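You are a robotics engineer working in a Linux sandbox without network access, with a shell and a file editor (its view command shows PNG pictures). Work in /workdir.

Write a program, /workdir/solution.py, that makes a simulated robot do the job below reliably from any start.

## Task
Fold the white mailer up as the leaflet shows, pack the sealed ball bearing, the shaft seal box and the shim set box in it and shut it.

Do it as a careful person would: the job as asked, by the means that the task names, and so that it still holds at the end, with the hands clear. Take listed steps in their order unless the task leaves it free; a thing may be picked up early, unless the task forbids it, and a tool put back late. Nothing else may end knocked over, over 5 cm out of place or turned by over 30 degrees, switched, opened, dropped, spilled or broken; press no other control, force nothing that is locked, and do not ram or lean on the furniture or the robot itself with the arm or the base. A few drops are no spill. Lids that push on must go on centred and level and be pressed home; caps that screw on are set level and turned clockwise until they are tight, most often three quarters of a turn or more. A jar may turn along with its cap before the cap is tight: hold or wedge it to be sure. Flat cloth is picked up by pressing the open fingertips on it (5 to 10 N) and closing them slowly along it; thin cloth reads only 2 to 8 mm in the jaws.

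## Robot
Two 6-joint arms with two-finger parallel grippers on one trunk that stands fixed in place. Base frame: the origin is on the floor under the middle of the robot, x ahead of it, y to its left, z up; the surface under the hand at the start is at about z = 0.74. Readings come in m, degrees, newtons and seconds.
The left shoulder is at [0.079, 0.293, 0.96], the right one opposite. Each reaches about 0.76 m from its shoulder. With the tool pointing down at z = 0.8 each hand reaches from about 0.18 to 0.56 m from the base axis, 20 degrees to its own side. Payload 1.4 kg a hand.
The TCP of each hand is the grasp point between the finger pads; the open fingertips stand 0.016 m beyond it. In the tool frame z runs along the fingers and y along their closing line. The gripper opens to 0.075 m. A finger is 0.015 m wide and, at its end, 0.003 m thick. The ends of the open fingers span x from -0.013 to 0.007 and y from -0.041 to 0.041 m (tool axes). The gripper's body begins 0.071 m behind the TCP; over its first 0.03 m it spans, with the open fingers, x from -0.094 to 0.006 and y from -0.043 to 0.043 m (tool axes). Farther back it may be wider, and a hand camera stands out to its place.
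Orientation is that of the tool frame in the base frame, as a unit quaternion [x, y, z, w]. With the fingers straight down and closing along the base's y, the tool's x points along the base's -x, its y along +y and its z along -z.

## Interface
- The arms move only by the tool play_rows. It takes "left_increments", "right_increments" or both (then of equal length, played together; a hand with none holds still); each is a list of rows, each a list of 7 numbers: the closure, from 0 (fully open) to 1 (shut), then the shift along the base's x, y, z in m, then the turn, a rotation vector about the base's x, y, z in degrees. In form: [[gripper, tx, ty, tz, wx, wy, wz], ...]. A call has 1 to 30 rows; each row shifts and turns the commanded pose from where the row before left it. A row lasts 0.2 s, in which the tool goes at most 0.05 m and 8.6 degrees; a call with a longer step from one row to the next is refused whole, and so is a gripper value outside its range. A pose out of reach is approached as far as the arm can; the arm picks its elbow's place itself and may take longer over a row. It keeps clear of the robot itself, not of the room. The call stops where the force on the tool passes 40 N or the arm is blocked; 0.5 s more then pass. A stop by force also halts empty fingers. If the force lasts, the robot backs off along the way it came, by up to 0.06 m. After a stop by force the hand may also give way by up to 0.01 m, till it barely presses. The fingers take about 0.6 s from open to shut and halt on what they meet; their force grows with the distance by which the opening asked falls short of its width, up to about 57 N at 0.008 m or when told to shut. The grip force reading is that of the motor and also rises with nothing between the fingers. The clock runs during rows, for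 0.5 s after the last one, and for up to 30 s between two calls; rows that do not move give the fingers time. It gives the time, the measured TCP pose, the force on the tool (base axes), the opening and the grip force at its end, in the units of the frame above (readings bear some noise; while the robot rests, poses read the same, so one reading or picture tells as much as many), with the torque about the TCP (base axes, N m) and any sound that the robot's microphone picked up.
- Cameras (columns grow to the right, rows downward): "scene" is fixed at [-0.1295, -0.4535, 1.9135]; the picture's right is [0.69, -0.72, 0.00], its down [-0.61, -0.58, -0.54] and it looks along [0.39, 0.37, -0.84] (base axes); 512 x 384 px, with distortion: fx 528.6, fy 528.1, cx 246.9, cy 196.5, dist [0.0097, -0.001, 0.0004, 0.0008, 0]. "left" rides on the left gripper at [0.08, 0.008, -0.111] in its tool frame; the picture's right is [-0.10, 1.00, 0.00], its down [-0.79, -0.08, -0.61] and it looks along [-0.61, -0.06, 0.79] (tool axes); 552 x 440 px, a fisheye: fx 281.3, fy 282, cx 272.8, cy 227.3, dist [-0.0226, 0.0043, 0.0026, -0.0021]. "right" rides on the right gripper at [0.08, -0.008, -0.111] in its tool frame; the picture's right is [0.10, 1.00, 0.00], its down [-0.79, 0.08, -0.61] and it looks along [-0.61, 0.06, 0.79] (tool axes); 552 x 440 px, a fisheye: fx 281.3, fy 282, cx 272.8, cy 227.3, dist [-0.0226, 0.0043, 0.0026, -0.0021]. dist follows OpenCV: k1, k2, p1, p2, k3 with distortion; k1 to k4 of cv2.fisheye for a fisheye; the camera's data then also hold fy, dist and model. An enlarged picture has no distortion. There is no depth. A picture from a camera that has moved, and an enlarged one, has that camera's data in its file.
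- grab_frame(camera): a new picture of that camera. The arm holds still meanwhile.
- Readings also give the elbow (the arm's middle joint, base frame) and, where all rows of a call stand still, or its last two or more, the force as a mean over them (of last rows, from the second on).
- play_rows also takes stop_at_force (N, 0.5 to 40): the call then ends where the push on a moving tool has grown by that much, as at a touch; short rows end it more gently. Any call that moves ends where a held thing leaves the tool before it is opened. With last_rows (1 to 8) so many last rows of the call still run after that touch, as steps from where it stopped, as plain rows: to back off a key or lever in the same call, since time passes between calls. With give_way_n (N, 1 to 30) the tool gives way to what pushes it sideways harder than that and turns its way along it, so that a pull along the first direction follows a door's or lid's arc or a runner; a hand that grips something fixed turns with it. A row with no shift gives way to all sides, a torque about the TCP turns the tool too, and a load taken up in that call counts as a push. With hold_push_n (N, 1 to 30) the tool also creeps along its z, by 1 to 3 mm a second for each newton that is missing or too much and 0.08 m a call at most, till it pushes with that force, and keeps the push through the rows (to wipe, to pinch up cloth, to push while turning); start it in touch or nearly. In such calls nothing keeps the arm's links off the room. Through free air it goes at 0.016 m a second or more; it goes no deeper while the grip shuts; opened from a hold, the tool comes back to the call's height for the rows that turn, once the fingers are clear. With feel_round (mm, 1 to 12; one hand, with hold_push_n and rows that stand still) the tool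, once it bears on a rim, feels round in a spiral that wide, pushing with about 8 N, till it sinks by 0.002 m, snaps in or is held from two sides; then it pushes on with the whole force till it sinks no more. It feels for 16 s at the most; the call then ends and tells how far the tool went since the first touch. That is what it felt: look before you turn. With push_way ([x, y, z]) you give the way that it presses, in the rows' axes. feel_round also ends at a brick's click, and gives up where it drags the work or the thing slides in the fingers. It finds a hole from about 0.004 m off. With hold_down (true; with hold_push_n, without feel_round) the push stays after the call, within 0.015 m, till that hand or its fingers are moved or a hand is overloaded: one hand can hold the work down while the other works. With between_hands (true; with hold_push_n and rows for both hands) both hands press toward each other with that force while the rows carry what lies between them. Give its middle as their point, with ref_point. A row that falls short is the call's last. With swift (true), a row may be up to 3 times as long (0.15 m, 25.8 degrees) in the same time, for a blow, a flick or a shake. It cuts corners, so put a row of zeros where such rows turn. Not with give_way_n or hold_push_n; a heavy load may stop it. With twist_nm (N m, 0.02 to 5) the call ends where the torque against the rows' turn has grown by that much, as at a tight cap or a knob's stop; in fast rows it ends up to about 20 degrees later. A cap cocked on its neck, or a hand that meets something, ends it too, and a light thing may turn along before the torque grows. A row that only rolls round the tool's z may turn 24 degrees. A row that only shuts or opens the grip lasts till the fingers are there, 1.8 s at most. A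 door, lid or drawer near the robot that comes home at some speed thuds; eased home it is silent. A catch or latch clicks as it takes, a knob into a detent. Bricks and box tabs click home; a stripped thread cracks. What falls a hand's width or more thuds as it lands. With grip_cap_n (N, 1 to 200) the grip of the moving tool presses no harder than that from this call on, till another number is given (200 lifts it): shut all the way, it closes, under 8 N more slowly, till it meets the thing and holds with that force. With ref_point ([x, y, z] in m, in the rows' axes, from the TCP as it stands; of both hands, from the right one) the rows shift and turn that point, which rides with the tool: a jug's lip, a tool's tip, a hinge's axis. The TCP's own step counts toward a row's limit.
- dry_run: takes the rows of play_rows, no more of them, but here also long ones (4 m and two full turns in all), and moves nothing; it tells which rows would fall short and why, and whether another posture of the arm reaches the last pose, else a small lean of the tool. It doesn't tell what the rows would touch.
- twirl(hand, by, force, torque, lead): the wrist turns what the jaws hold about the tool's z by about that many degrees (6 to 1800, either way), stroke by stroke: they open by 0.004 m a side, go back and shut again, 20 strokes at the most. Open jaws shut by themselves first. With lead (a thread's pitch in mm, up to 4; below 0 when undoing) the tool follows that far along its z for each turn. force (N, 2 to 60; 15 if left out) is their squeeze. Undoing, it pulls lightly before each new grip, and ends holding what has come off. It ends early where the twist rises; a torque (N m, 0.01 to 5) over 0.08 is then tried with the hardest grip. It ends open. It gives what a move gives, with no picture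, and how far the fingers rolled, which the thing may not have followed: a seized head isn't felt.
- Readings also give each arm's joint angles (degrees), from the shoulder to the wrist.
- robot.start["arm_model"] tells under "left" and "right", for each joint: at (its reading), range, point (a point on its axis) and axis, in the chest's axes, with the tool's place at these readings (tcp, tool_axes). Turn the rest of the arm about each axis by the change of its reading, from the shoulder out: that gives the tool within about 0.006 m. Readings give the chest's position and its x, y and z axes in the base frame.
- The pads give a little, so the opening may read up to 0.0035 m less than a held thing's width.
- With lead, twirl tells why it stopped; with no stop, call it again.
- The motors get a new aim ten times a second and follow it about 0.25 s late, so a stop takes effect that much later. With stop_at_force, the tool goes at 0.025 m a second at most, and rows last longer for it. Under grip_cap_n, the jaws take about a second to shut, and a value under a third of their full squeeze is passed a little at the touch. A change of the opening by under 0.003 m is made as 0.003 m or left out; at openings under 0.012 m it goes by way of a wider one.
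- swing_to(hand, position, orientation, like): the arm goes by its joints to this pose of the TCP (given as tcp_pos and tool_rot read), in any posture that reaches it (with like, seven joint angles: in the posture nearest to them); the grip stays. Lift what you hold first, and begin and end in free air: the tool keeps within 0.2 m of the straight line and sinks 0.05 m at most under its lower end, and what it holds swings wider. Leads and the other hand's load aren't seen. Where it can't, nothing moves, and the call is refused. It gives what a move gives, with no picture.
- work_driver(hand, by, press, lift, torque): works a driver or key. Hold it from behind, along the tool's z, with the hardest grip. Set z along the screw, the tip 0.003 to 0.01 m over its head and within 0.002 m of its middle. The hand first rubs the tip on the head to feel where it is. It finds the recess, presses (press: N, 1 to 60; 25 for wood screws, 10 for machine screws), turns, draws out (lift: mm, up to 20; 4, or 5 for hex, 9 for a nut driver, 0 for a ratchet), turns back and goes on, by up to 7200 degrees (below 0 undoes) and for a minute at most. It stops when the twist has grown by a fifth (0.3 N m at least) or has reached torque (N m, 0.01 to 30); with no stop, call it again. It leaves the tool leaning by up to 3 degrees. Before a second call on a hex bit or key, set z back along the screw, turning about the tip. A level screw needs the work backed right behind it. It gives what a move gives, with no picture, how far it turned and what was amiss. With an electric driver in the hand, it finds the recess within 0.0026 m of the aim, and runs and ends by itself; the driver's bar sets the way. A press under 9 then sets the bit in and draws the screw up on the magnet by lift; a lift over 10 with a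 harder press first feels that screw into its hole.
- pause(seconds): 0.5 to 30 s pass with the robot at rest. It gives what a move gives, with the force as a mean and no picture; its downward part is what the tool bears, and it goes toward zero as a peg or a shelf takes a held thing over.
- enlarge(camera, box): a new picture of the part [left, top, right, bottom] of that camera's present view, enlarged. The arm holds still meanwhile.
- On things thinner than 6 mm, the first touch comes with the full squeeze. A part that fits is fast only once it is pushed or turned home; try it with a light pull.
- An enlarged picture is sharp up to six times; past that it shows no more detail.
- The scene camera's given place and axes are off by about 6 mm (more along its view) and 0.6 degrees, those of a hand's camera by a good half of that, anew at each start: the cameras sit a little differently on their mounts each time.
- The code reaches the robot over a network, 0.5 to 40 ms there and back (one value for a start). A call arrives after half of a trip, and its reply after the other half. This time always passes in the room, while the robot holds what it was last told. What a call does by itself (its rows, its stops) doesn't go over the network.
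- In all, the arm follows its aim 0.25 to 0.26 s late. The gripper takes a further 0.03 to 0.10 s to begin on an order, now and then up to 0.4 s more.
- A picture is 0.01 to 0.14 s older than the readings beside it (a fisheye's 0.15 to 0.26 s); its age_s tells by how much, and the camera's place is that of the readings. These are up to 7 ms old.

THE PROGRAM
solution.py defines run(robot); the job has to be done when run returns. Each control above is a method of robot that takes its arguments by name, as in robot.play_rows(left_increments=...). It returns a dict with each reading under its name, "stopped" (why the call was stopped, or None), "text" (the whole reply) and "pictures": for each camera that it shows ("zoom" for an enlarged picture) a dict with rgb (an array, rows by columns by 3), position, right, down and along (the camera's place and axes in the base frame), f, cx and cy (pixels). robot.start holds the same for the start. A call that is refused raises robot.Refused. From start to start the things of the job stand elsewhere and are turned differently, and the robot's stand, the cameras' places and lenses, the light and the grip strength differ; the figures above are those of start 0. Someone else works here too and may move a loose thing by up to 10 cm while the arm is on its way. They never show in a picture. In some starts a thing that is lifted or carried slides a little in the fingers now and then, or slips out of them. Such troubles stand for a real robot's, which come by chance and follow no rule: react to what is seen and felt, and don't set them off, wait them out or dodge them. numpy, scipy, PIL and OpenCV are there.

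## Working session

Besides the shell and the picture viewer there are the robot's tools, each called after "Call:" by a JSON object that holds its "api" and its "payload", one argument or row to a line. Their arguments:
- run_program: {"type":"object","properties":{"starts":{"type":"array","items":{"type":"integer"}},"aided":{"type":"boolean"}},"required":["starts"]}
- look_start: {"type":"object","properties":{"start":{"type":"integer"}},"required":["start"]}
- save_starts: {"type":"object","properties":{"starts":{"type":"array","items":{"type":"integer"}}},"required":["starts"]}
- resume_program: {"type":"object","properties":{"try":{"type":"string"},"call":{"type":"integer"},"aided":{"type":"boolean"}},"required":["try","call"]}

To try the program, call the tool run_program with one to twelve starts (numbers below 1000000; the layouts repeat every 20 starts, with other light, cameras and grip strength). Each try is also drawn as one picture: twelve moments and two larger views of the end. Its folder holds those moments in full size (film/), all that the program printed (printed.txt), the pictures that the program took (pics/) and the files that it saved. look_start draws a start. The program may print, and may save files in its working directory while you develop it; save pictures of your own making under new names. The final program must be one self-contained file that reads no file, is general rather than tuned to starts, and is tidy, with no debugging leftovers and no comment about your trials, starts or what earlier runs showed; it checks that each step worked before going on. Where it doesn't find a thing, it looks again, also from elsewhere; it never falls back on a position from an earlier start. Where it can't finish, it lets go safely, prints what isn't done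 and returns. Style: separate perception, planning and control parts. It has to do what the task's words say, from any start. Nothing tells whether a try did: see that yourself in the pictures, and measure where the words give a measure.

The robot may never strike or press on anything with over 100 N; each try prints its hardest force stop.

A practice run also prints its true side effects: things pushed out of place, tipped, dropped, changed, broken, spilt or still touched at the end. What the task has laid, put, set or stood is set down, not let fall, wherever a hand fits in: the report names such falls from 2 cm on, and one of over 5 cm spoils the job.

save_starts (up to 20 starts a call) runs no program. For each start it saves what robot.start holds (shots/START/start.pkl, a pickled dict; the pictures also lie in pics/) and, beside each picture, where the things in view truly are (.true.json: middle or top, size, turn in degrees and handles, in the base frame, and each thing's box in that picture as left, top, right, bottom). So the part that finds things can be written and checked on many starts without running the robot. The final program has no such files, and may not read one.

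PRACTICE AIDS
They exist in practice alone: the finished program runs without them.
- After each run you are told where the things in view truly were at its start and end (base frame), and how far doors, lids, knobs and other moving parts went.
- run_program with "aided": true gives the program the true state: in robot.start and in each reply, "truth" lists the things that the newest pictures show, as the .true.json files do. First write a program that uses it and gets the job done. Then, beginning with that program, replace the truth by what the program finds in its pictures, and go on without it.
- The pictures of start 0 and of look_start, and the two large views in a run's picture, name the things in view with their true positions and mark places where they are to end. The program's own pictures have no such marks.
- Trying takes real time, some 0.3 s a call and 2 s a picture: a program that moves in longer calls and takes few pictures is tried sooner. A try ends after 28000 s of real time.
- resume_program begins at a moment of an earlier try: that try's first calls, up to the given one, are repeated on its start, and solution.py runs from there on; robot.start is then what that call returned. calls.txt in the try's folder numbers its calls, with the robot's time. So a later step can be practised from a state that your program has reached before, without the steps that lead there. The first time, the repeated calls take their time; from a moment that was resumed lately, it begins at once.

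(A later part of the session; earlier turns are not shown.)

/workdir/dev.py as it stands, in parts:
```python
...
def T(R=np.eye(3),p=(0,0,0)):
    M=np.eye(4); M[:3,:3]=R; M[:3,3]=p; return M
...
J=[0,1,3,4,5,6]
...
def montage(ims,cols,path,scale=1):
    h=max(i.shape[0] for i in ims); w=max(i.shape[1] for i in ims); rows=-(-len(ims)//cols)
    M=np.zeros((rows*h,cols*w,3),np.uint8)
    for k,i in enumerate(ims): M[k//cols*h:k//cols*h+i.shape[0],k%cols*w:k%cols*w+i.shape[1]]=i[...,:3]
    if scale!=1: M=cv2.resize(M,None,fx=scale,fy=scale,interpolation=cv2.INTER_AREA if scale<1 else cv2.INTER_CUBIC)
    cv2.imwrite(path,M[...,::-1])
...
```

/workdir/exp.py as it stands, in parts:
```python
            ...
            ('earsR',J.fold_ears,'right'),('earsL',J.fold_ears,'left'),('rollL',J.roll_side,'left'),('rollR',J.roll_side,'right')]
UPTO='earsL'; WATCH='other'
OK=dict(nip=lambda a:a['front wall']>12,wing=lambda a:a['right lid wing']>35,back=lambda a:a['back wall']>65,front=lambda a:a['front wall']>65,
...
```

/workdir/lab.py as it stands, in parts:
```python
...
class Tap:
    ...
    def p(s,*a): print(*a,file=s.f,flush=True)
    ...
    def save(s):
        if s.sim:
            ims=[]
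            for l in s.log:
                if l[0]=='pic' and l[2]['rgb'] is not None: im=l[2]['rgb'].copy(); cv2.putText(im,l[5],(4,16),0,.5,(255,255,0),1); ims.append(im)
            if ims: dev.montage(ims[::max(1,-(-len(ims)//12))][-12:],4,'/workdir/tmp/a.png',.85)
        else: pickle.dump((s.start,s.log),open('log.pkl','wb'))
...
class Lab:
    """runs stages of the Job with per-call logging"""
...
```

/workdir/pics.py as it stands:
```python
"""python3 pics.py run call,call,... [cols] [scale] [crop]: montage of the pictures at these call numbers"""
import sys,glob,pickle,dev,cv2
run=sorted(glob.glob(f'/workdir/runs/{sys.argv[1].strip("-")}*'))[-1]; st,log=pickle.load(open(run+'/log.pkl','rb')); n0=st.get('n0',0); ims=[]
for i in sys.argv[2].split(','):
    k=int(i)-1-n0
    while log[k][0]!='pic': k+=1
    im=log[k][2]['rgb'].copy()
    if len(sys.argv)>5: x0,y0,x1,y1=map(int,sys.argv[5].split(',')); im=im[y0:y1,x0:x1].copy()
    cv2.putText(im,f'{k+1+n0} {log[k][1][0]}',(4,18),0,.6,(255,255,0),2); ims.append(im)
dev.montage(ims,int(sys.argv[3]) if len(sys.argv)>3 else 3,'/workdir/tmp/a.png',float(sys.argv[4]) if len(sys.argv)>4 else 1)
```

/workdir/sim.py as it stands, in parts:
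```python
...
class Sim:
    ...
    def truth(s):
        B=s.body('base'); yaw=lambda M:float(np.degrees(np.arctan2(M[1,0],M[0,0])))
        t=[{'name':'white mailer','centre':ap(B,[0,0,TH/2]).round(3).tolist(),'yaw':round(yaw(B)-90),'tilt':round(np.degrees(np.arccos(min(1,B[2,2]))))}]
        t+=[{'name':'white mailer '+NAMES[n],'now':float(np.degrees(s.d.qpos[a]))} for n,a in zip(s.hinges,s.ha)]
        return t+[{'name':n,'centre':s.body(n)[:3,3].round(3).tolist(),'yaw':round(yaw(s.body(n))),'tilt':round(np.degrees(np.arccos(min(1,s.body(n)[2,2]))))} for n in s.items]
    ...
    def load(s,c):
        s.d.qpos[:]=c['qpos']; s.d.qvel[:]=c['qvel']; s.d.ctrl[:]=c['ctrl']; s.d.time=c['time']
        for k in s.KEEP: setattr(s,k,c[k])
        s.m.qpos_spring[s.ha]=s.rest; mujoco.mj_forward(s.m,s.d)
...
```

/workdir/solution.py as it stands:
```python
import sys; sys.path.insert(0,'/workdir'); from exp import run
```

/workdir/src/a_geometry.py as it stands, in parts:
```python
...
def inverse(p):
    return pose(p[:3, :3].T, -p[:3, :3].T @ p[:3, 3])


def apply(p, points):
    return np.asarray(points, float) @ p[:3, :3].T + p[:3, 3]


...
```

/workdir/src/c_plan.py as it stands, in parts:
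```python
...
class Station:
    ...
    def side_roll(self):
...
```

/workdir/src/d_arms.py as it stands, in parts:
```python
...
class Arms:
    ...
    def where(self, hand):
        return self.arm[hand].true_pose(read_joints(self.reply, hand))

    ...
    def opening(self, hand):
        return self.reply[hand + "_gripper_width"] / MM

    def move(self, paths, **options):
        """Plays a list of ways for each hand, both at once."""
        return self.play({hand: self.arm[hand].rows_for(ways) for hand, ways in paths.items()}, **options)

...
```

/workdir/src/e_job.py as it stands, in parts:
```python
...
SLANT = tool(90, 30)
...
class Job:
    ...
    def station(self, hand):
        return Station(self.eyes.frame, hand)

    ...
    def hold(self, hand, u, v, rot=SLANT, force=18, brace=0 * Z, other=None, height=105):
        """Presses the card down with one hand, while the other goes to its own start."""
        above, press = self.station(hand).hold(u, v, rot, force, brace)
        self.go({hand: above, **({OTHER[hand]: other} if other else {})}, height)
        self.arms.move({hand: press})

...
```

```bash
cd /workdir && cat runs/032_start11/log.txt | cut -c1-150
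```

```text
-- nip
[93] park l(-33,239,220) e(1,-1,-0) w0 BW=74 LBE=-12 L=-56 RBE=-12 RLW=40 box=360,0,0,y-1,t0 
[94] go r(-91,-54,9) e(0,0,-1) w75  
  NOTE 95 None ["right hand out of reach, approached as far as the arm can: row 9 (row 9: the arm would meet the robot's body; short by 0.004 m and 1.
[96] 94 r(-88,-54,3) e(3,-0,1) w75 box=360,0,1,y-1,t0 
[98] 95 r(-87,-55,2) e(2,-1,1) w70 box=359,1,1,y-1,t0 
[100] 96 r(-89,-57,33) e(-10,-3,6) w59 FW=45 box=360,0,0,y-2,t0 
[102] 97 r(-86,-47,35) e(2,7,0) w75 FW=19 box=360,0,0,y-1,t0 
== nip done: call 106 t=109 BW=74 FW=19 LBE=-12 L=-56 RBE=-12 RLW=40 box=360,0,0,y-1,t0
-- front
[107] go l(19,43,18) e(-1,-2,-0) w0 r(-99,-64,11) e(3,0,1) w57  
[110] hold l(19,42,4) e(-1,-3,-2) w0  
[112] 102 r(-91,-63,12) e(2,1,0) w57 box=360,1,0,y-1,t0 
[114] 103 x1.0+0 r(-80,-65,34) e(5,-0,2) w57 FW=42 
[116] 103 x0.9-0 r(-61,-63,49) e(10,1,1) w55 FW=66 
[118] 103 x0.8-1 r(-52,-63,57) e(4,2,-1) w48 FW=78 
[120] 103 x0.8-1 r(-45,-64,56) e(-4,1,-2) w42 FW=89 
[122] 103 x0.9-0 r(-28,-63,54) e(-1,2,-0) w36 FW=111 
[124] 103 x0.9-0 r(-11,-63,45) e(1,2,-1) w36 FW=132 
[126] 103 x0.9-0 r(-7,-60,38) e(-6,6,5) w36 FW=140 LFE=-10 RFE=-10 
[128] 103 x1.1+3 r(-5,-59,36) e(-6,6,6) w36 FW=143 LFE=-18 RFE=-18 
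[130] 103 x1.2+5 r(-4,-59,34) e(-5,6,6) w36 FW=146 LFE=-25 RFE=-25 
[132] 103 x1.3+6 r(-4,-59,33) e(-6,6,5) w36 LFE=-28 RFE=-28 
[134] 104 r(-61,-60,90) e(8,5,5) w49 FW=85 LFE=-11 RFE=-11 
[135] let_go l(23,46,21) e(3,1,-0) w0  
== front done: call 139 t=140 BW=74 FW=85 LBE=-12 LFE=-11 L=-56 RBE=-12 RFE=-11 RLW=40 box=360,1,0,y-1,t0
-- earsR
[141] go l(6,195,15) e(-0,-1,1) w0  
[142] hold l(4,195,0) e(-2,-1,-2) w0 box=360,1,1,y-1,t0 
[144] go r(-71,-128,79) e(4,-0,-1) w25  
[148] 113 r(-78,-132,40) e(-6,-4,-3) w25  
[150] 114 r(-58,-128,45) e(-3,-0,1) w2 RFE=19 box=357,1,1,y-2,t0 
[152] 115 x1.0+0 r(-37,-107,47) e(-3,-0,1) w2 RFE=68 box=358,1,1,y-2,t0 
[154] 115 x1.0+1 r(-38,-77,48) e(-2,-1,2) w2 RFE=119 box=358,1,2,y-2,t1 
[156] 115 x1.0+0 r(-51,-64,47) e(-1,1,2) w2 RFE=151 box=358,1,1,y-2,t1 
[158] 115 x1.0-1 r(-49,-65,47) e(-1,0,2) w2 box=359,1,1,y-2,t0 
[160] 116 r(-30,-92,91) e(5,5,0) w24 RFE=84 
[161] go r(89,-149,69) e(4,2,0) w27  
[166] 113 r(82,-128,39) e(-0,-0,1) w27 BW=70 
[168] 114 r(80,-126,43) e(5,2,1) w2 BW=83 RBE=-10 RLW=42 box=365,1,1,y0,t0 
[170] 115 x1.0+0 r(58,-120,49) e(7,1,1) w2 BW=76 RBE=38 
[172] 115 x1.0+2 r(47,-94,52) e(6,-1,1) w2 BW=74 RBE=90 
[174] 115 x1.0+1 r(60,-67,49) e(6,0,2) w2 L=-66 RBE=140 
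[176] 115 x1.0-2 r(66,-65,48) e(9,1,1) w2 LOW=-3 RBE=152 box=365,1,2,y0,t1 
[178] 115 x1.0-6 r(65,-63,52) e(12,5,5) w2 LIW=4 LOW=-7 LWT=2 box=365,1,6,y0,t1 
[180] 116 r(35,-100,93) e(9,-1,-1) w24 LIW=0 LOW=-1 LWT=0 RBE=84 box=364,1,1,y0,t0 
[181] let_go l(8,194,19) e(2,-2,1) w0  
== earsR done: call 185 t=201 BW=74 FW=85 LBE=-12 LFE=-11 L=-66 RBE=84 RFE=84 RLW=42 box=364,1,1,y0,t0
-- earsL
[186] go r(11,-197,16) e(5,-1,1) w0  
[190] hold r(2,-196,3) e(-3,-0,0) w0  
[191] go l(-75,128,80) e(-0,-1,-1) w26  
[193] 113 l(-74,129,41) e(-3,1,-1) w26  
[195] 114 l(-62,128,42) e(-7,1,-2) w2 LFE=20 box=363,1,1,y0,t0 
[197] 115 x1.0+0 l(-46,112,44) e(-13,5,-2) w2 FW=87 LFE=70 box=364,1,3,y0,t1 
[199] 115 x1.0+6 l(-45,111,45) e(-14,9,-1) w2 ROW=2 box=364,1,3,y0,t2 
[201] 115 x1.0+11 l(-48,86,49) e(-8,18,4) w2 LFE=122 box=364,1,6,y0,t3 
[203] 115 x1.0+12 l(-59,75,51) e(0,17,7) w2 LFE=153 ROW=4 
[205] 115 x1.0+10 l(-58,75,51) e(-0,16,8) w2  
[207] 116 l(-34,94,93) e(1,-3,2) w24 FW=85 LFE=85 ROW=0 box=364,1,1,y0,t0 
[208] go l(85,150,67) e(-0,-1,-1) w27  
[210] 113 l(83,135,37) e(1,8,-1) w27 BW=63 LLW=-3 
[212] 114 l(71,130,43) e(-4,3,1) w2 LLW=-1 LOW=1 box=367,1,1,y-1,t0 
[214] 115 x1.0+0 l(56,125,49) e(4,3,2) w2 LBE=37 
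[216] 115 x1.0+2 l(47,103,54) e(6,10,3) w2 BW=75 LBE=89 box=367,1,2,y-1,t1 
[218] 115 x1.0+7 l(60,80,54) e(3,16,7) w2 LBE=141 L=-61 ROW=2 box=369,1,4,y-2,t2 
[220] 115 x1.0+9 l(71,76,49) e(6,16,5) w2 LBE=154 box=374,0,3,y-3,t1 
[222] 115 x1.0+6 l(73,75,49) e(10,13,5) w2 box=375,0,2,y-3,t1 
[224] 116 l(28,99,92) e(1,-0,-1) w24 LBE=86 ROW=0 box=368,-1,1,y-2,t0 
[225] let_go r(11,-195,17) e(5,1,-1) w0  
== earsL done: call 229 t=256 BW=76 FW=85 LBE=86 LFE=84 L=-61 RBE=84 RFE=84 RLW=42 box=368,-1,1,y-2,t0
```

View /workdir/runs/032_start11/film.png

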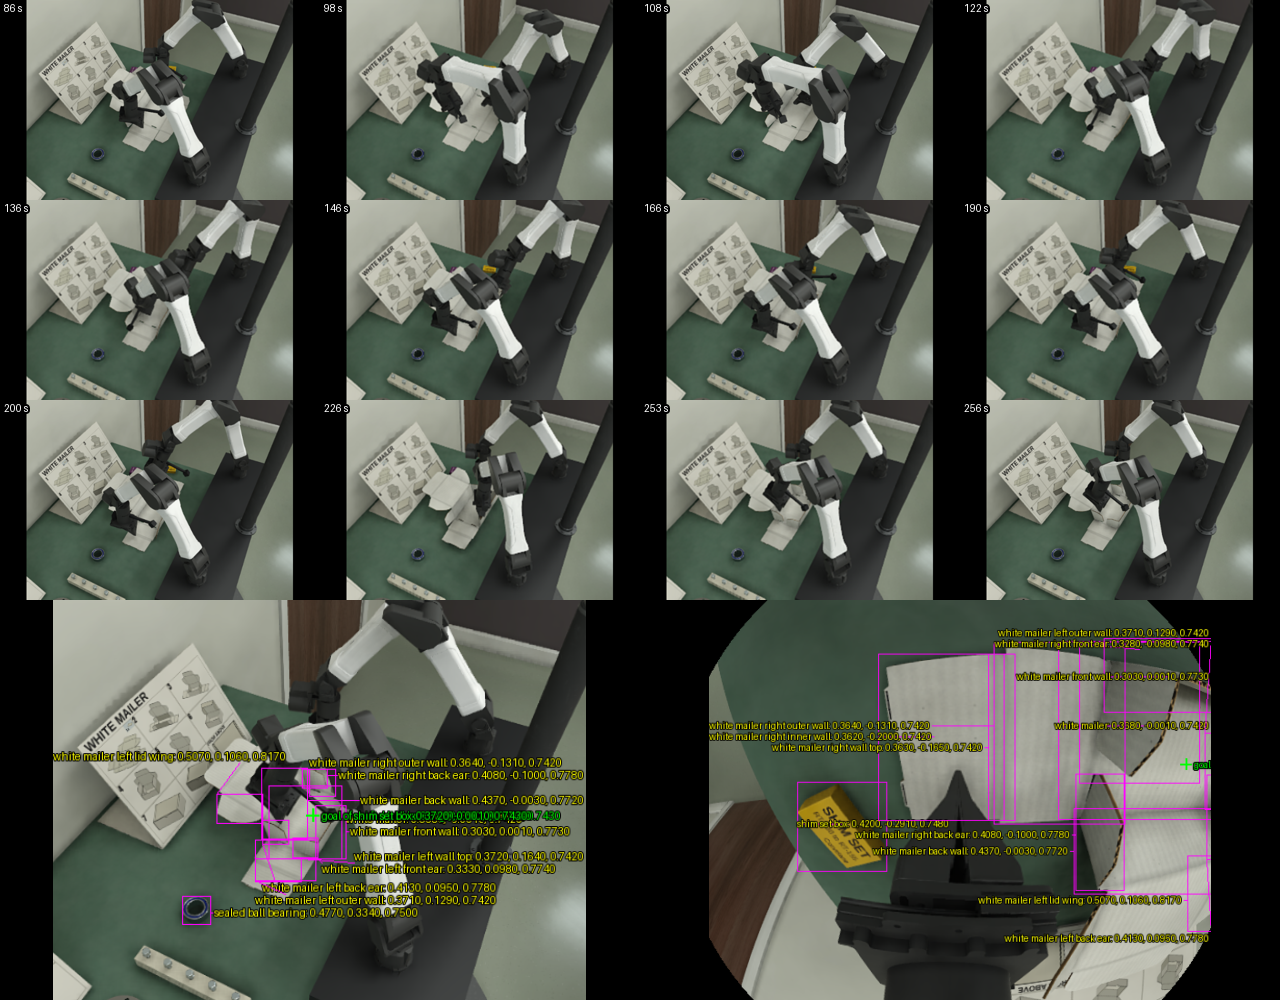

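```bash
cd /workdir && sed -i "s/^UPTO='earsL'/UPTO='rollR'/" exp.py && tail -3 runs/032_start11/calls.txt | cut -c1-200
```

```text
227 254.7 s grab_frame
228 254.7 s grab_frame
229 255.7 s pause
```

Call:
{"api": "resume_program", "payload": {
  "try": "032_start11",
  "call": 229,
  "aided": true
}}

```text
start 11: the program crashed; ended at 306 s after 35 calls; force stops 0; side effects: kit mailer is still touched; picture: runs/033_start11/film.png
truly, at the start (base frame, m): white mailer middle [0.331, -0.001, 0.741], turned -90.0 degrees; sealed ball bearing middle [0.477, 0.334, 0.75], turned -121.0 degrees; white mailer inside top [0.335, -0.001, 0.743], turned -90.0 degrees; shaft seal box middle [0.584, -0.193, 0.749], turned -78.0 degrees; shim set box middle [0.42, -0.291, 0.748], turned 17.0 degrees; white mailer right outer wall middle [0.331, -0.131, 0.741], turned to 0.0 degrees (shut 90.0, open 0.0); white mailer right wall top middle [0.331, -0.166, 0.741], turned to 0.0 degrees (shut 90.0, open 0.0); white mailer right front ear middle [0.239, -0.123, 0.741], turned to -0.0 degrees (shut 90.0, open 0.0); white mailer right inner wall middle [0.331, -0.2, 0.741], turned to 0.0 degrees (shut 90.0, open 0.0); white mailer right back ear middle [0.423, -0.123, 0.741], turned to 0.0 degrees (shut 90.0, open 0.0); white mailer left front ear middle [0.24, 0.122, 0.741], turned to -0.0 degrees (shut 90.0, open 0.0); white mailer front wall middle [0.238, -0.001, 0.741], turned to 0.0 degrees (shut 90.0, open 0.0); white mailer left outer wall middle [0.331, 0.129, 0.741], turned to 0.0 degrees (shut 90.0, open 0.0); white mailer left wall top middle [0.331, 0.164, 0.741], turned to 0.0 degrees (shut 90.0, open 0.0); white mailer back wall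 middle [0.424, -0.001, 0.741], turned to -0.0 degrees (shut 90.0, open 0.0); white mailer left inner wall middle [0.332, 0.198, 0.741], turned to 0.0 degrees (shut 90.0, open 0.0)
truly, at the end (base frame, m): white mailer middle [0.368, 0.0, 0.741], turned -92.0 degrees; sealed ball bearing middle [0.477, 0.334, 0.75], turned -121.0 degrees; white mailer inside top [0.372, 0.0, 0.743], turned -92.0 degrees; shaft seal box middle [0.584, -0.193, 0.749], turned -78.0 degrees; shim set box middle [0.42, -0.291, 0.748], turned 17.0 degrees; white mailer left inner wall middle [0.373, 0.199, 0.742], turned to 0.0 degrees (shut 90.0, open 0.0); white mailer left wall top middle [0.372, 0.164, 0.742], turned to -0.0 degrees (shut 90.0, open 0.0); white mailer right front ear middle [0.328, -0.097, 0.774], turned to 83.6 degrees (shut 90.0, open 0.0); white mailer right back ear middle [0.408, -0.099, 0.778], turned to 84.0 degrees (shut 90.0, open 0.0); white mailer left outer wall middle [0.371, 0.13, 0.742], turned to 0.0 degrees (shut 90.0, open 0.0); white mailer front wall middle [0.303, 0.001, 0.773], turned to 84.8 degrees (shut 90.0, open 0.0); white mailer right outer wall middle [0.364, -0.13, 0.742], turned to 0.0 degrees (shut 90.0, open 0.0); white mailer back wall middle [0.437, -0.002, 0.772], turned to 75.5 degrees (shut 90.0, open 0.0); white mailer left back ear middle [0.413, 0.096, 0.778], turned to 85.6 degrees (shut 90.0, open 0.0); white mailer left front ear middle [0.333, 0.098, 0.774], turned to 84.5 degrees (shut 90.0, open 0.0); white mailer right wall top middle [0.363, -0.165, 0.742], turned to -0.1 degrees (shut 90.0, open 0.0)
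truly, parts that move: white mailer right outer wall turns from 90 (shut) to 0 (open) degrees: 0 at the start, 0 to 3.5 on the way, 0 at the end; white mailer right wall top turns from 90 (shut) to 0 (open) degrees: 0 at the start, -0.2 to 0.4 on the way, -0.1 at the end; white mailer right front ear turns from 90 (shut) to 0 (open) degrees: -0 at the start, -27.9 to 152.2 on the way, 83.6 at the end; white mailer right inner wall turns from 90 (shut) to 0 (open) degrees: 0 at the start, -0.1 to 0.3 on the way, 0.1 at the end; white mailer right back ear turns from 90 (shut) to 0 (open) degrees: 0 at the start, -12.5 to 153.1 on the way, 84 at the end; white mailer left front ear turns from 90 (shut) to 0 (open) degrees: -0 at the start, -27.9 to 153.6 on the way, 84.5 at the end; white mailer front wall turns from 90 (shut) to 0 (open) degrees: 0 at the start, 0 to 147 on the way, 84.8 at the end; white mailer left outer wall turns from 90 (shut) to 0 (open) degrees: 0 at the start, -7.3 to 0.6 on the way, 0 at the end
Traceback (most recent call last):
  File "/workdir/exp.py", line 14, in run
    L.stage(n,f,*a)
    ~~~~~~~^^^^^^^^
  File "/workdir/lab.py", line 98, in stage
    s.tap.p('--',name); fn(*a); s.done.append(name); s.tap.tag=name+' end'; s.eyes.look(); os.makedirs('/workdir/ck',exist_ok=True)
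                        ~~^^^^
  File "/workdir/src/e_job.py", line 122, in roll_side
    self.pry(hand, pry)
    ~~~~~~~~^^^^^^^^^^^
  File "/workdir/src/e_job.py", line 56, in pry
    raise Trouble("a panel would not lift")
lab.Trouble: a panel would not lift
```

```bash
cd /workdir && cat runs/033_start11/log.txt | cut -c1-170
```

```text
-- rollL
[230] go r(4,-39,18) e(4,1,0) w0 l(6,207,13) e(0,0,-1) w56 BW=76 FW=85 LBE=86 LFE=84 L=-61 RBE=84 RFE=84 RLW=42 box=368,-1,1,y-2,t0 
[234] hold r(-1,-39,6) e(-1,1,1) w0 box=368,-1,0,y-2,t0 
[236] 51 l(5,175,12) e(-0,-26,6) w56  
[238] 52 x1.0+0 l(9,167,50) e(4,-30,9) w56  
[240] 54 l(3,190,61) e(-2,-6,-0) w56  
[241] go l(4,206,14) e(-1,-1,0) w56  
[243] 51 l(5,177,12) e(-0,-25,5) w56  
[245] 52 x1.0+0 l(11,167,48) e(6,-30,7) w56  
[247] 54 l(5,190,61) e(-0,-6,1) w56  
[248] go l(5,205,13) e(-1,-1,-0) w56 box=368,0,0,y-2,t0 
[250] 51 l(5,175,12) e(-1,-26,6) w56  
[252] 52 x1.0+0 l(9,166,49) e(4,-30,8) w56  
[254] 54 l(3,191,61) e(-2,-6,1) w56  
[255] go l(4,207,14) e(-1,1,0) w56  
[257] 51 l(7,175,14) e(2,-26,7) w56  
[259] 52 x1.0+0 l(9,168,48) e(4,-29,8) w56  
[261] 54 l(3,189,62) e(-2,-7,1) w56  
[262] go l(4,206,14) e(-1,-0,1) w56  
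```

```bash
cd /workdir && cat > tmp/x5.py <<'E'
import sys; sys.path.insert(0,'/workdir')
from lab import *
def run(robot):
    L=Lab(robot); J=L.job; A=L.arms; T=L.tap; h='left'; L.quiet=True
    try:
        pry,under,roll=J.station(h).side_roll(); beside,bear,rise,off=pry
        def see():
            T.enlarge(camera=h,box=[170,120,370,260]); W=inverse(L.eyes.frame)@A.where(h); w=A.opening(h)
            T.p('pic',T.n,*[(apply(W,np.array([7,s*w/2,16])*MM)/MM).round(1).tolist() for s in (1,-1)],'F',A.reply['left_wrist_force'],'w',round(w,1),[T.truth['left '+n]['now'] for n in ('outer wall','wall top','inner wall')])
        J.hold('right',0,-45,SLANT,20,2.5*V,beside); see()
        for w in bear+rise[:1]: A.move({h:[w]}); see()
    finally: T.save()
E
cp tmp/x5.py solution.py
```

```text
(no output)
```

Call:
{"api": "resume_program", "payload": {
  "try": "032_start11",
  "call": 229,
  "aided": true
}}

```text
start 11: the program ran to its end; ended at 275 s after 18 calls; force stops 0; side effects: kit mailer is still touched; picture: runs/034_start11/film.png
truly, at the start (base frame, m): white mailer middle [0.331, -0.001, 0.741], turned -90.0 degrees; sealed ball bearing middle [0.477, 0.334, 0.75], turned -121.0 degrees; white mailer inside top [0.335, -0.001, 0.743], turned -90.0 degrees; shaft seal box middle [0.584, -0.193, 0.749], turned -78.0 degrees; shim set box middle [0.42, -0.291, 0.748], turned 17.0 degrees; white mailer right outer wall middle [0.331, -0.131, 0.741], turned to 0.0 degrees (shut 90.0, open 0.0); white mailer right wall top middle [0.331, -0.166, 0.741], turned to 0.0 degrees (shut 90.0, open 0.0); white mailer right front ear middle [0.239, -0.123, 0.741], turned to -0.0 degrees (shut 90.0, open 0.0); white mailer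 right inner wall middle [0.331, -0.2, 0.741], turned to 0.0 degrees (shut 90.0, open 0.0); white mailer right back ear middle [0.423, -0.123, 0.741], turned to 0.0 degrees (shut 90.0, open 0.0); white mailer left front ear middle [0.24, 0.122, 0.741], turned to -0.0 degrees (shut 90.0, open 0.0); white mailer front wall middle [0.238, -0.001, 0.741], turned to 0.0 degrees (shut 90.0, open 0.0); white mailer left outer wall middle [0.331, 0.129, 0.741], turned to 0.0 degrees (shut 90.0, open 0.0); white mailer left wall top middle [0.331, 0.164, 0.741], turned to 0.0 degrees (shut 90.0, open 0.0); white mailer back wall middle [0.424, -0.001, 0.741], turned to -0.0 degrees (shut 90.0, open 0.0); white mailer left inner wall middle [0.332, 0.198, 0.741], turned to 0.0 degrees (shut 90.0, open 0.0)
truly, at the end (base frame, m): white mailer middle [0.368, -0.001, 0.741], turned -92.0 degrees; sealed ball bearing middle [0.477, 0.334, 0.75], turned -121.0 degrees; white mailer inside top [0.372, -0.001, 0.743], turned -92.0 degrees; shaft seal box middle [0.584, -0.193, 0.749], turned -78.0 degrees; shim set box middle [0.42, -0.291, 0.748], turned 17.0 degrees; white mailer left wall top middle [0.372, 0.164, 0.742], turned to 0.0 degrees (shut 90.0, open 0.0); white mailer left outer wall middle [0.371, 0.129, 0.742], turned to 0.0 degrees (shut 90.0, open 0.0); white mailer left inner wall middle [0.373, 0.198, 0.742], turned to -0.0 degrees (shut 90.0, open 0.0); white mailer right front ear middle [0.328, -0.098, 0.774], turned to 83.6 degrees (shut 90.0, open 0.0); white mailer left back ear middle [0.413, 0.095, 0.778], turned to 85.6 degrees (shut 90.0, open 0.0); white mailer right back ear middle [0.408, -0.1, 0.778], turned to 84.0 degrees (shut 90.0, open 0.0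); white mailer front wall middle [0.303, 0.001, 0.773], turned to 84.8 degrees (shut 90.0, open 0.0); white mailer back wall middle [0.437, -0.002, 0.772], turned to 75.6 degrees (shut 90.0, open 0.0); white mailer right outer wall middle [0.364, -0.131, 0.742], turned to 0.0 degrees (shut 90.0, open 0.0); white mailer left front ear middle [0.333, 0.098, 0.774], turned to 84.5 degrees (shut 90.0, open 0.0); white mailer right wall top middle [0.363, -0.165, 0.742], turned to -0.1 degrees (shut 90.0, open 0.0)
truly, parts that move: white mailer right outer wall turns from 90 (shut) to 0 (open) degrees: 0 at the start, 0 to 0 on the way, 0 at the end; white mailer right wall top turns from 90 (shut) to 0 (open) degrees: 0 at the start, -0.1 to 0 on the way, -0.1 at the end; white mailer right front ear turns from 90 (shut) to 0 (open) degrees: -0 at the start, -0 to 83.6 on the way, 83.6 at the end; white mailer right inner wall turns from 90 (shut) to 0 (open) degrees: 0 at the start, 0 to 0.1 on the way, 0.1 at the end; white mailer right back ear turns from 90 (shut) to 0 (open) degrees: 0 at the start, 0 to 84 on the way, 84 at the end; white mailer left front ear turns from 90 (shut) to 0 (open) degrees: -0 at the start, -0 to 84.5 on the way, 84.5 at the end; white mailer front wall turns from 90 (shut) to 0 (open) degrees: 0 at the start, 0 to 84.8 on the way, 84.8 at the end; white mailer left outer wall turns from 90 (shut) to 0 (open) degrees: 0 at the start, 0 to 0.3 on the way, 0 at the end
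```

```bash
cd /workdir && cat runs/034_start11/log.txt | cut -c1-170; python3 pics.py - $(grep '^pic' runs/034_start11/log.txt | head -6 | cut -d' ' -f2 | paste -sd,) 3 .7
```

```text
pic 235 [0.5, 234.0, 7.7] [-0.8, 178.8, 17.5] F [-0.2, -0.6, 1.8] w 56.1 [0.3, 0.2, 0.2]
pic 237 [-1.9, 234.4, 0.2] [-3.1, 179.1, 10.0] F [-0.6, 0.0, 6.4] w 56.1 [-0.0, 0.0, -0.0]
pic 239 [-1.9, 231.1, 0.8] [-2.9, 175.2, 7.6] F [-1.5, 3.1, 5.4] w 56.3 [-0.0, 0.0, -0.0]
pic 241 [2.0, 220.5, 4.6] [0.7, 165.0, 12.3] F [-1.1, 0.6, -0.4] w 56.1 [0.0, 0.0, -0.0]
pic 243 [3.1, 203.5, 2.8] [1.0, 149.4, 17.4] F [1.6, -0.1, -0.3] w 56.1 [0.0, 0.0, -0.0]
pic 245 [-0.8, 202.6, 3.7] [-2.7, 148.6, 18.9] F [-0.2, -2.0, -2.4] w 56.1 [0.0, 0.0, -0.0]
pic 247 [8.4, 200.3, 18.9] [6.0, 146.4, 34.5] F [0.9, 0.3, -1.3] w 56.1 [0.0, 0.0, -0.0]
```

View /workdir/tmp/a.png

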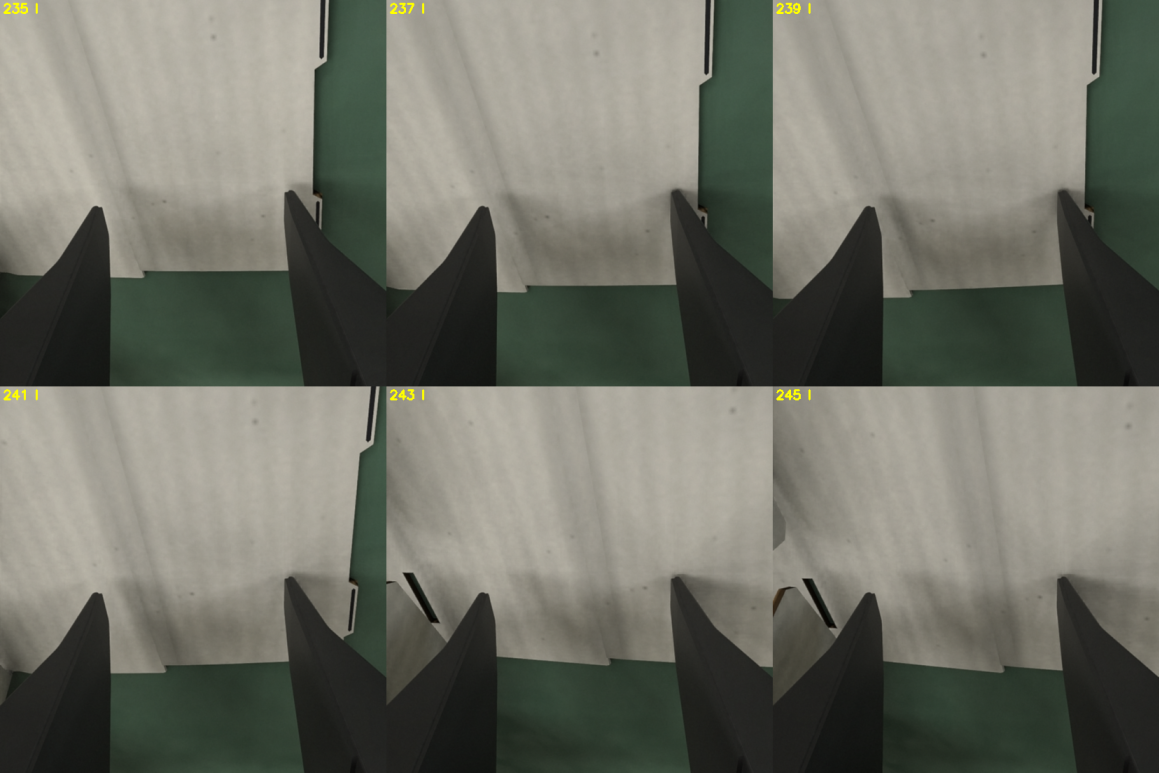

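```bash
cd /workdir && cat tmp/cal2.py; sed -n 120,200p dev.py; python3 - <<'E'
import pickle,numpy as np
for r in ('004_start5','005_start11'):
    st,log=pickle.load(open(f'runs/{r}/log.pkl','rb'))
    print(r,len(log),[(l[1][0],l[5]) for l in log if l[0]=='pic'])
print({k:v for k,v in st['pictures']['left'].items() if k!='rgb'}); print(list(st))
E
```

```text
import sys; sys.path.insert(0,'/workdir')
from model import *
from scipy.optimize import least_squares
D=pickle.load(open('tmp/cal.pkl','rb'))
for run in sorted(set(d[0] for d in D)):
    st,log=pickle.load(open(f'runs/{run}/log.pkl','rb'))
    for h in HANDS:
        K=Kin(st['arm_model'][h],np.array(st['chest position']))
        S=[d for d in D if d[0]==run and d[1]==h and d[7]>100 and d[6]<.26]
        X=S[0][4]
        e=np.array([np.r_[(K.fk(d[2])[:3,3]-d[3][:3,3])*1e3,np.degrees(logR(K.fk(d[2])[:3,:3]@d[3][:3,:3].T))] for d in S])
        print(run,h,'fk vs read',e.mean(0).round(2),e.std(0).round(2),'Xstd',np.std([d[4][:3,3] for d in S],0)*1e3)
        def grav(q):
            M,p,a=K.chain(q); ms=[(1.5,(p[1]+p[2])/2,1),(1.0,(p[2]+p[3])/2,2),(.45,p[3],3),(.4,p[4],4),(.7,ap(M,[-.04,0,-.1]),5)]
            return np.array([sum(np.cross(c-p[j],[0,0,-9.81*m])@a[j] for m,c,l in ms if l>=j) for j in range(6)])
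        Gq=[grav(d[2]) for d in S]
        for mode in ('off','off+sag','off+sag+sign','off+scale'):
            def res(x,full=False):
                r=[];Xc=X@T(rv(x[6:9]),x[9:12]); W=T(Rz(np.degrees(x[12])),[x[13],x[14],0])
                for d,g in zip(S,Gq):
                    dq=x[:6].copy()
                    if 'sag' in mode: dq+=x[15:21]*g
                    if 'sign' in mode: dq+=x[21:27]*np.tanh(g/.05)
                    if 'scale' in mode: dq+=x[21:27]*(d[2]-K.q0)
                    Mt=K.fk(d[2]+dq)@inv(K.fk(d[2]))@d[3]; Mo=W@d[5]@inv(Xc)
                    r.append(np.r_[(Mt[:3,3]-Mo[:3,3])*1e3,np.degrees(logR(Mt[:3,:3]@Mo[:3,:3].T))*3])
                r=np.array(r)
                if full: return r
                return np.r_[r.ravel(),x[:6]/.05,x[6:9]/.007,x[9:12]/.003,x[12]/.005,x[13:15]/.001,x[15:]/.05]
            s=least_squares(res,np.zeros(27),x_scale='jac'); x=s.x; r=res(x,True)
            print('  ',mode,'rms mm',np.sqrt((r[:,:3]**2).mean(0)).round(2),'deg',(np.sqrt((r[:,3:]**2).mean(0))/3).round(2),'off',np.degrees(x[:6]).round(1),'cam',np.degrees(x[6:9]).round(1),(x[9:12]*1e3).round(1),'sag',np.degrees(x[15:21]).round(2) if 'sag' in mode else '',np.degrees(x[21:]).round(2) if mode[-4:] in('sign','cale') else '')
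    def save(s): pickle.dump((s.robot.start,s.log),open('log.pkl','wb'))
def box_frame(truth):
    t=truth['white mailer']; return T(Rz(t['yaw']+90),[t['centre'][0],t['centre'][1],0.74])
def montage(ims,cols,path,scale=1):
    h=max(i.shape[0] for i in ims); w=max(i.shape[1] for i in ims); rows=-(-len(ims)//cols)
    M=np.zeros((rows*h,cols*w,3),np.uint8)
    for k,i in enumerate(ims): M[k//cols*h:k//cols*h+i.shape[0],k%cols*w:k%cols*w+i.shape[1]]=i[...,:3]
    if scale!=1: M=cv2.resize(M,None,fx=scale,fy=scale,interpolation=cv2.INTER_AREA if scale<1 else cv2.INTER_CUBIC)
    cv2.imwrite(path,M[...,::-1])
def last_run():
    import glob; return sorted(glob.glob('/workdir/runs/*'))[-1]

KP=np.array([75,75,75,10,10,10.]); DEAD=np.radians([0.35,1.4,0.9,0.8,1.0,0.6]); SAG=np.radians([0,.03,.08,1.0,1.0,.8])
def grav(K,q):
    M,p,a=K.chain(q); ms=[(1.5,(p[1]+p[2])/2,1),(1.0,(p[2]+p[3])/2,2),(.45,p[3],3),(.4,p[4],4),(.7,ap(M,[-.04,0,-.1]),5)]
    return np.array([sum(np.cross(c-p[j],[0,0,-9.81*m])@a[j] for m,c,l in ms if l>=j) for j in range(6)])
class Ctl(Dev):
    """true-pose control with joint friction feed-forward"""
    def __init__(s,robot,off,start=None):
        super().__init__(robot)
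        st=pickle.load(open(f'/workdir/shots/{start}/start.pkl','rb')) if 'arm_model' not in robot.start else robot.start
        s.kin={h:Kin(st['arm_model'][h],np.array(st['chest position'])) for h in HANDS}
        s.off={h:np.radians(off[h]) for h in HANDS}
        s.qd={h:read_q(s.r,h) for h in HANDS}; s.dir={h:np.zeros(6) for h in HANDS}; s.bias={h:np.zeros(6) for h in HANDS}
        s.force={h:np.zeros(3) for h in HANDS}; s.pt={h:np.array([0,0,.016]) for h in HANDS}
        s.goal={h:s.true(h) for h in HANDS}; s.B=box_frame(s.truth) if 'white mailer' in s.truth else None
    def true(s,h,q=None):
        q=read_q(s.r,h) if q is None else q; K=s.kin[h]; return K.fk(q+s.off[h]+SAG*grav(K,q))
    def solve(s,h,G,q):
        K=s.kin[h]; e=s.off[h]+SAG*grav(K,q); qt,err=K.ik(G,q+e); q=qt-e
        if err>2e-3 or (q<K.lim[:,0]+.02).any() or (q>K.lim[:,1]-.02).any(): s.p('  REACH',h,round(err,4),np.degrees(q).round(0))
        return np.clip(q,K.lim[:,0]+.03,K.lim[:,1]-.03)
    def mv(s,step=0.02,deg=5,grips=None,kw={},ff=True,force={},**tg):
        paths={}
        for h,Ts in tg.items():
            Ts=Ts if isinstance(Ts,list) else [Ts]; A=s.goal[h]; P=[]
            for G in Ts: P+=s.seg(A,G,step,deg); A=G
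            s.goal[h]=A; out=[]; q=s.qd[h]; last=s.cmd[h]
            F0=s.force[h]; F1=s.B[:3,:3]@np.array(force[h],float) if h in force else F0; s.force[h]=F1
            if h in force: P=P+[P[-1]]*max(0,3-len(P))
            for i,G in enumerate(P):
                qn=s.solve(h,G,q); dq=qn-q; q=qn
                if ff: s.dir[h]=np.clip(s.dir[h]+dq/np.radians(.15),-1,1)
                F=F0+(F1-F0)*min(1,(i+1)/3); M,Jm=s.kin[h].jac(q); tau=Jm.T@np.r_[F,np.cross(M[:3,:3]@s.pt[h],F)]
                C=s.kin[h].fk(q+DEAD*s.dir[h]+s.bias[h]+tau/KP); out+=s.seg(last,C,.045,8); last=C
            s.qd[h]=q; paths[h]=out
        r=s.play(paths,grips,**kw)
        if r['stopped']:
            for h in tg: s.sync(h)
        return r
    def sync(s,h):
        s.qd[h]=read_q(s.r,h); s.dir[h]=np.zeros(6); s.bias[h]=np.zeros(6); s.goal[h]=s.true(h); s.cmd[h]=s.pose(h)
    def fix(s,*hs,n=3,tol=0.001):
        for _ in range(n):
            paths={}
            for h in hs:
                e=s.qd[h]-read_q(s.r,h)
                if np.linalg.norm(s.true(h)[:3,3]-s.goal[h][:3,3])<tol: continue
                for j in range(6):
                    if abs(e[j])<np.radians(.12): continue
                    if np.sign(e[j])*s.dir[h][j]>.99: s.bias[h][j]+=e[j]*.9
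                    else: s.dir[h][j]=np.sign(e[j]); s.bias[h][j]+=e[j]*.3
                paths[h]=s.seg(s.cmd[h],s.kin[h].fk(s.qd[h]+DEAD*s.dir[h]+s.bias[h]),.045,8); paths[h]+=paths[h][-1:]
            if not paths: break
            s.play(paths)
    def tip(s,h,pt=(0,0,.016)): return ap(inv(s.B),ap(s.true(h),pt))*1e3
    def at(s,R,p,pt=(0,0,.016)):
        R=s.B[:3,:3]@R; return T(R,ap(s.B,np.array(p)/1e3)-R@np.array(pt))
    def st(s,tag,h,pt=(0,0,.016),cam=None):
        if cam:
            for c in cam.split(): s.pic(c,tag=tag)
        s.p(f"{tag} {h[0]} tip {s.tip(h,pt).round(1)} goal {(ap(inv(s.B),ap(s.goal[h],pt))*1e3).round(0)} F {s.F(h)} w {s.r[h+'_gripper_width']}",s.angles() if cam else '')
OFF11={'left':[-1.1,0.5,-0.6,2.7,2.9,0.3],'right':[-0.1,-1.0,0.9,-1.6,-0.3,-0.4]}
004_start5 119 [('s', ''), ('s', 'geo'), ('s', 'geo'), ('s', 'geo'), ('s', 'geo'), ('s', 'geo'), ('s', 'geo'), ('s', 'geo'), ('s', 'geo'), ('s', 'geo'), ('l', 'cal'), ('l', 'cal'), ('l', 'cal'), ('l', 'cal'), ('l', 'cal'), ('l', 'cal'), ('l', 'cal'), ('l', 'cal'), ('l', 'cal'), ('l', 'cal'), ('l', 'cal'), ('l', 'cal'), ('l', 'cal'), ('l', 'cal'), ('l', 'cal'), ('l', 'cal'), ('r', 'cal'), ('r', 'cal'), ('r', 'cal'), ('r', 'cal'), ('r', 'cal'), ('r', 'cal'), ('r', 'cal'), ('r', 'cal'), ('r', 'cal'), ('r', 'cal'), ('r', 'cal'), ('r', 'cal'), ('r', 'cal'), ('r', 'cal'), ('r', 'cal'), ('r', 'cal'), ('l', 'finger'), ('l', 'finger'), ('r', 'finger'), ('l', 'finger'), ('l', 'finger'), ('r', 'finger')]
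005_start11 139 [('r', 'full'), ('r', 'geo'), ('r', 'geo'), ('r', 'geo'), ('r', 'geo'), ('r', 'geo'), ('r', 'geo'), ('r', 'geo'), ('r', 'geo'), ('r', 'geo'), ('l', 'cal'), ('l', 'cal'), ('l', 'cal'), ('l', 'cal'), ('l', 'cal'), ('l', 'cal'), ('l', 'cal'), ('l', 'cal'), ('l', 'cal'), ('l', 'cal'), ('l', 'cal'), ('l', 'cal'), ('l', 'cal'), ('l', 'cal'), ('l', 'cal'), ('l', 'cal'), ('l', 'cal'), ('l', 'cal'), ('l', 'cal'), ('l', 'cal'), ('r', 'cal'), ('r', 'cal'), ('r', 'cal'), ('r', 'cal'), ('r', 'cal'), ('r', 'cal'), ('r', 'cal'), ('r', 'cal'), ('r', 'cal'), ('r', 'cal'), ('r', 'cal'), ('r', 'cal'), ('r', 'cal'), ('r', 'cal'), ('r', 'cal'), ('r', 'cal'), ('r', 'cal'), ('r', 'cal'), ('r', 'cal'), ('r', 'cal')]
{'position': array([0.1809, 0.0829, 1.0931]), 'right': array([ 0.1154,  0.9932, -0.016 ]), 'down': array([ 0.7879, -0.0818,  0.6103]), 'along': array([ 0.6048, -0.0831, -0.792 ]), 'f': 281.3, 'cx': 272.8, 'cy': 227.3, 'fy': 282.0, 'dist': array([-0.0226,  0.0043,  0.0026, -0.0021]), 'model': 'fisheye', 'age_s': 0.207}
['stopped', 'text', 'time', 'left_tcp_pos', 'left_tool_rot', 'left_wrist_force', 'left_wrist_torque', 'left_gripper_width', 'left_grasp_force', 'left_joint angles', 'left_elbow', 'right_tcp_pos', 'right_tool_rot', 'right_wrist_force', 'right_wrist_torque', 'right_gripper_width', 'right_grasp_force', 'right_joint angles', 'right_elbow', 'chest position', 'chest axes', 'truth', 'pictures', 'arm_model']
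```

```bash
cd /workdir && python3 - <<'E'
import pickle,dev,cv2
ims=[]
for i in range(20):
    st=pickle.load(open(f'shots/{i}/start.pkl','rb')); im=st['pictures']['scene']['rgb'].copy(); cv2.putText(im,str(i),(5,30),0,1,(255,0,0),2); ims.append(im)
dev.montage(ims,5,'tmp/a.png',.62)
E
```

```text
(no output)
```

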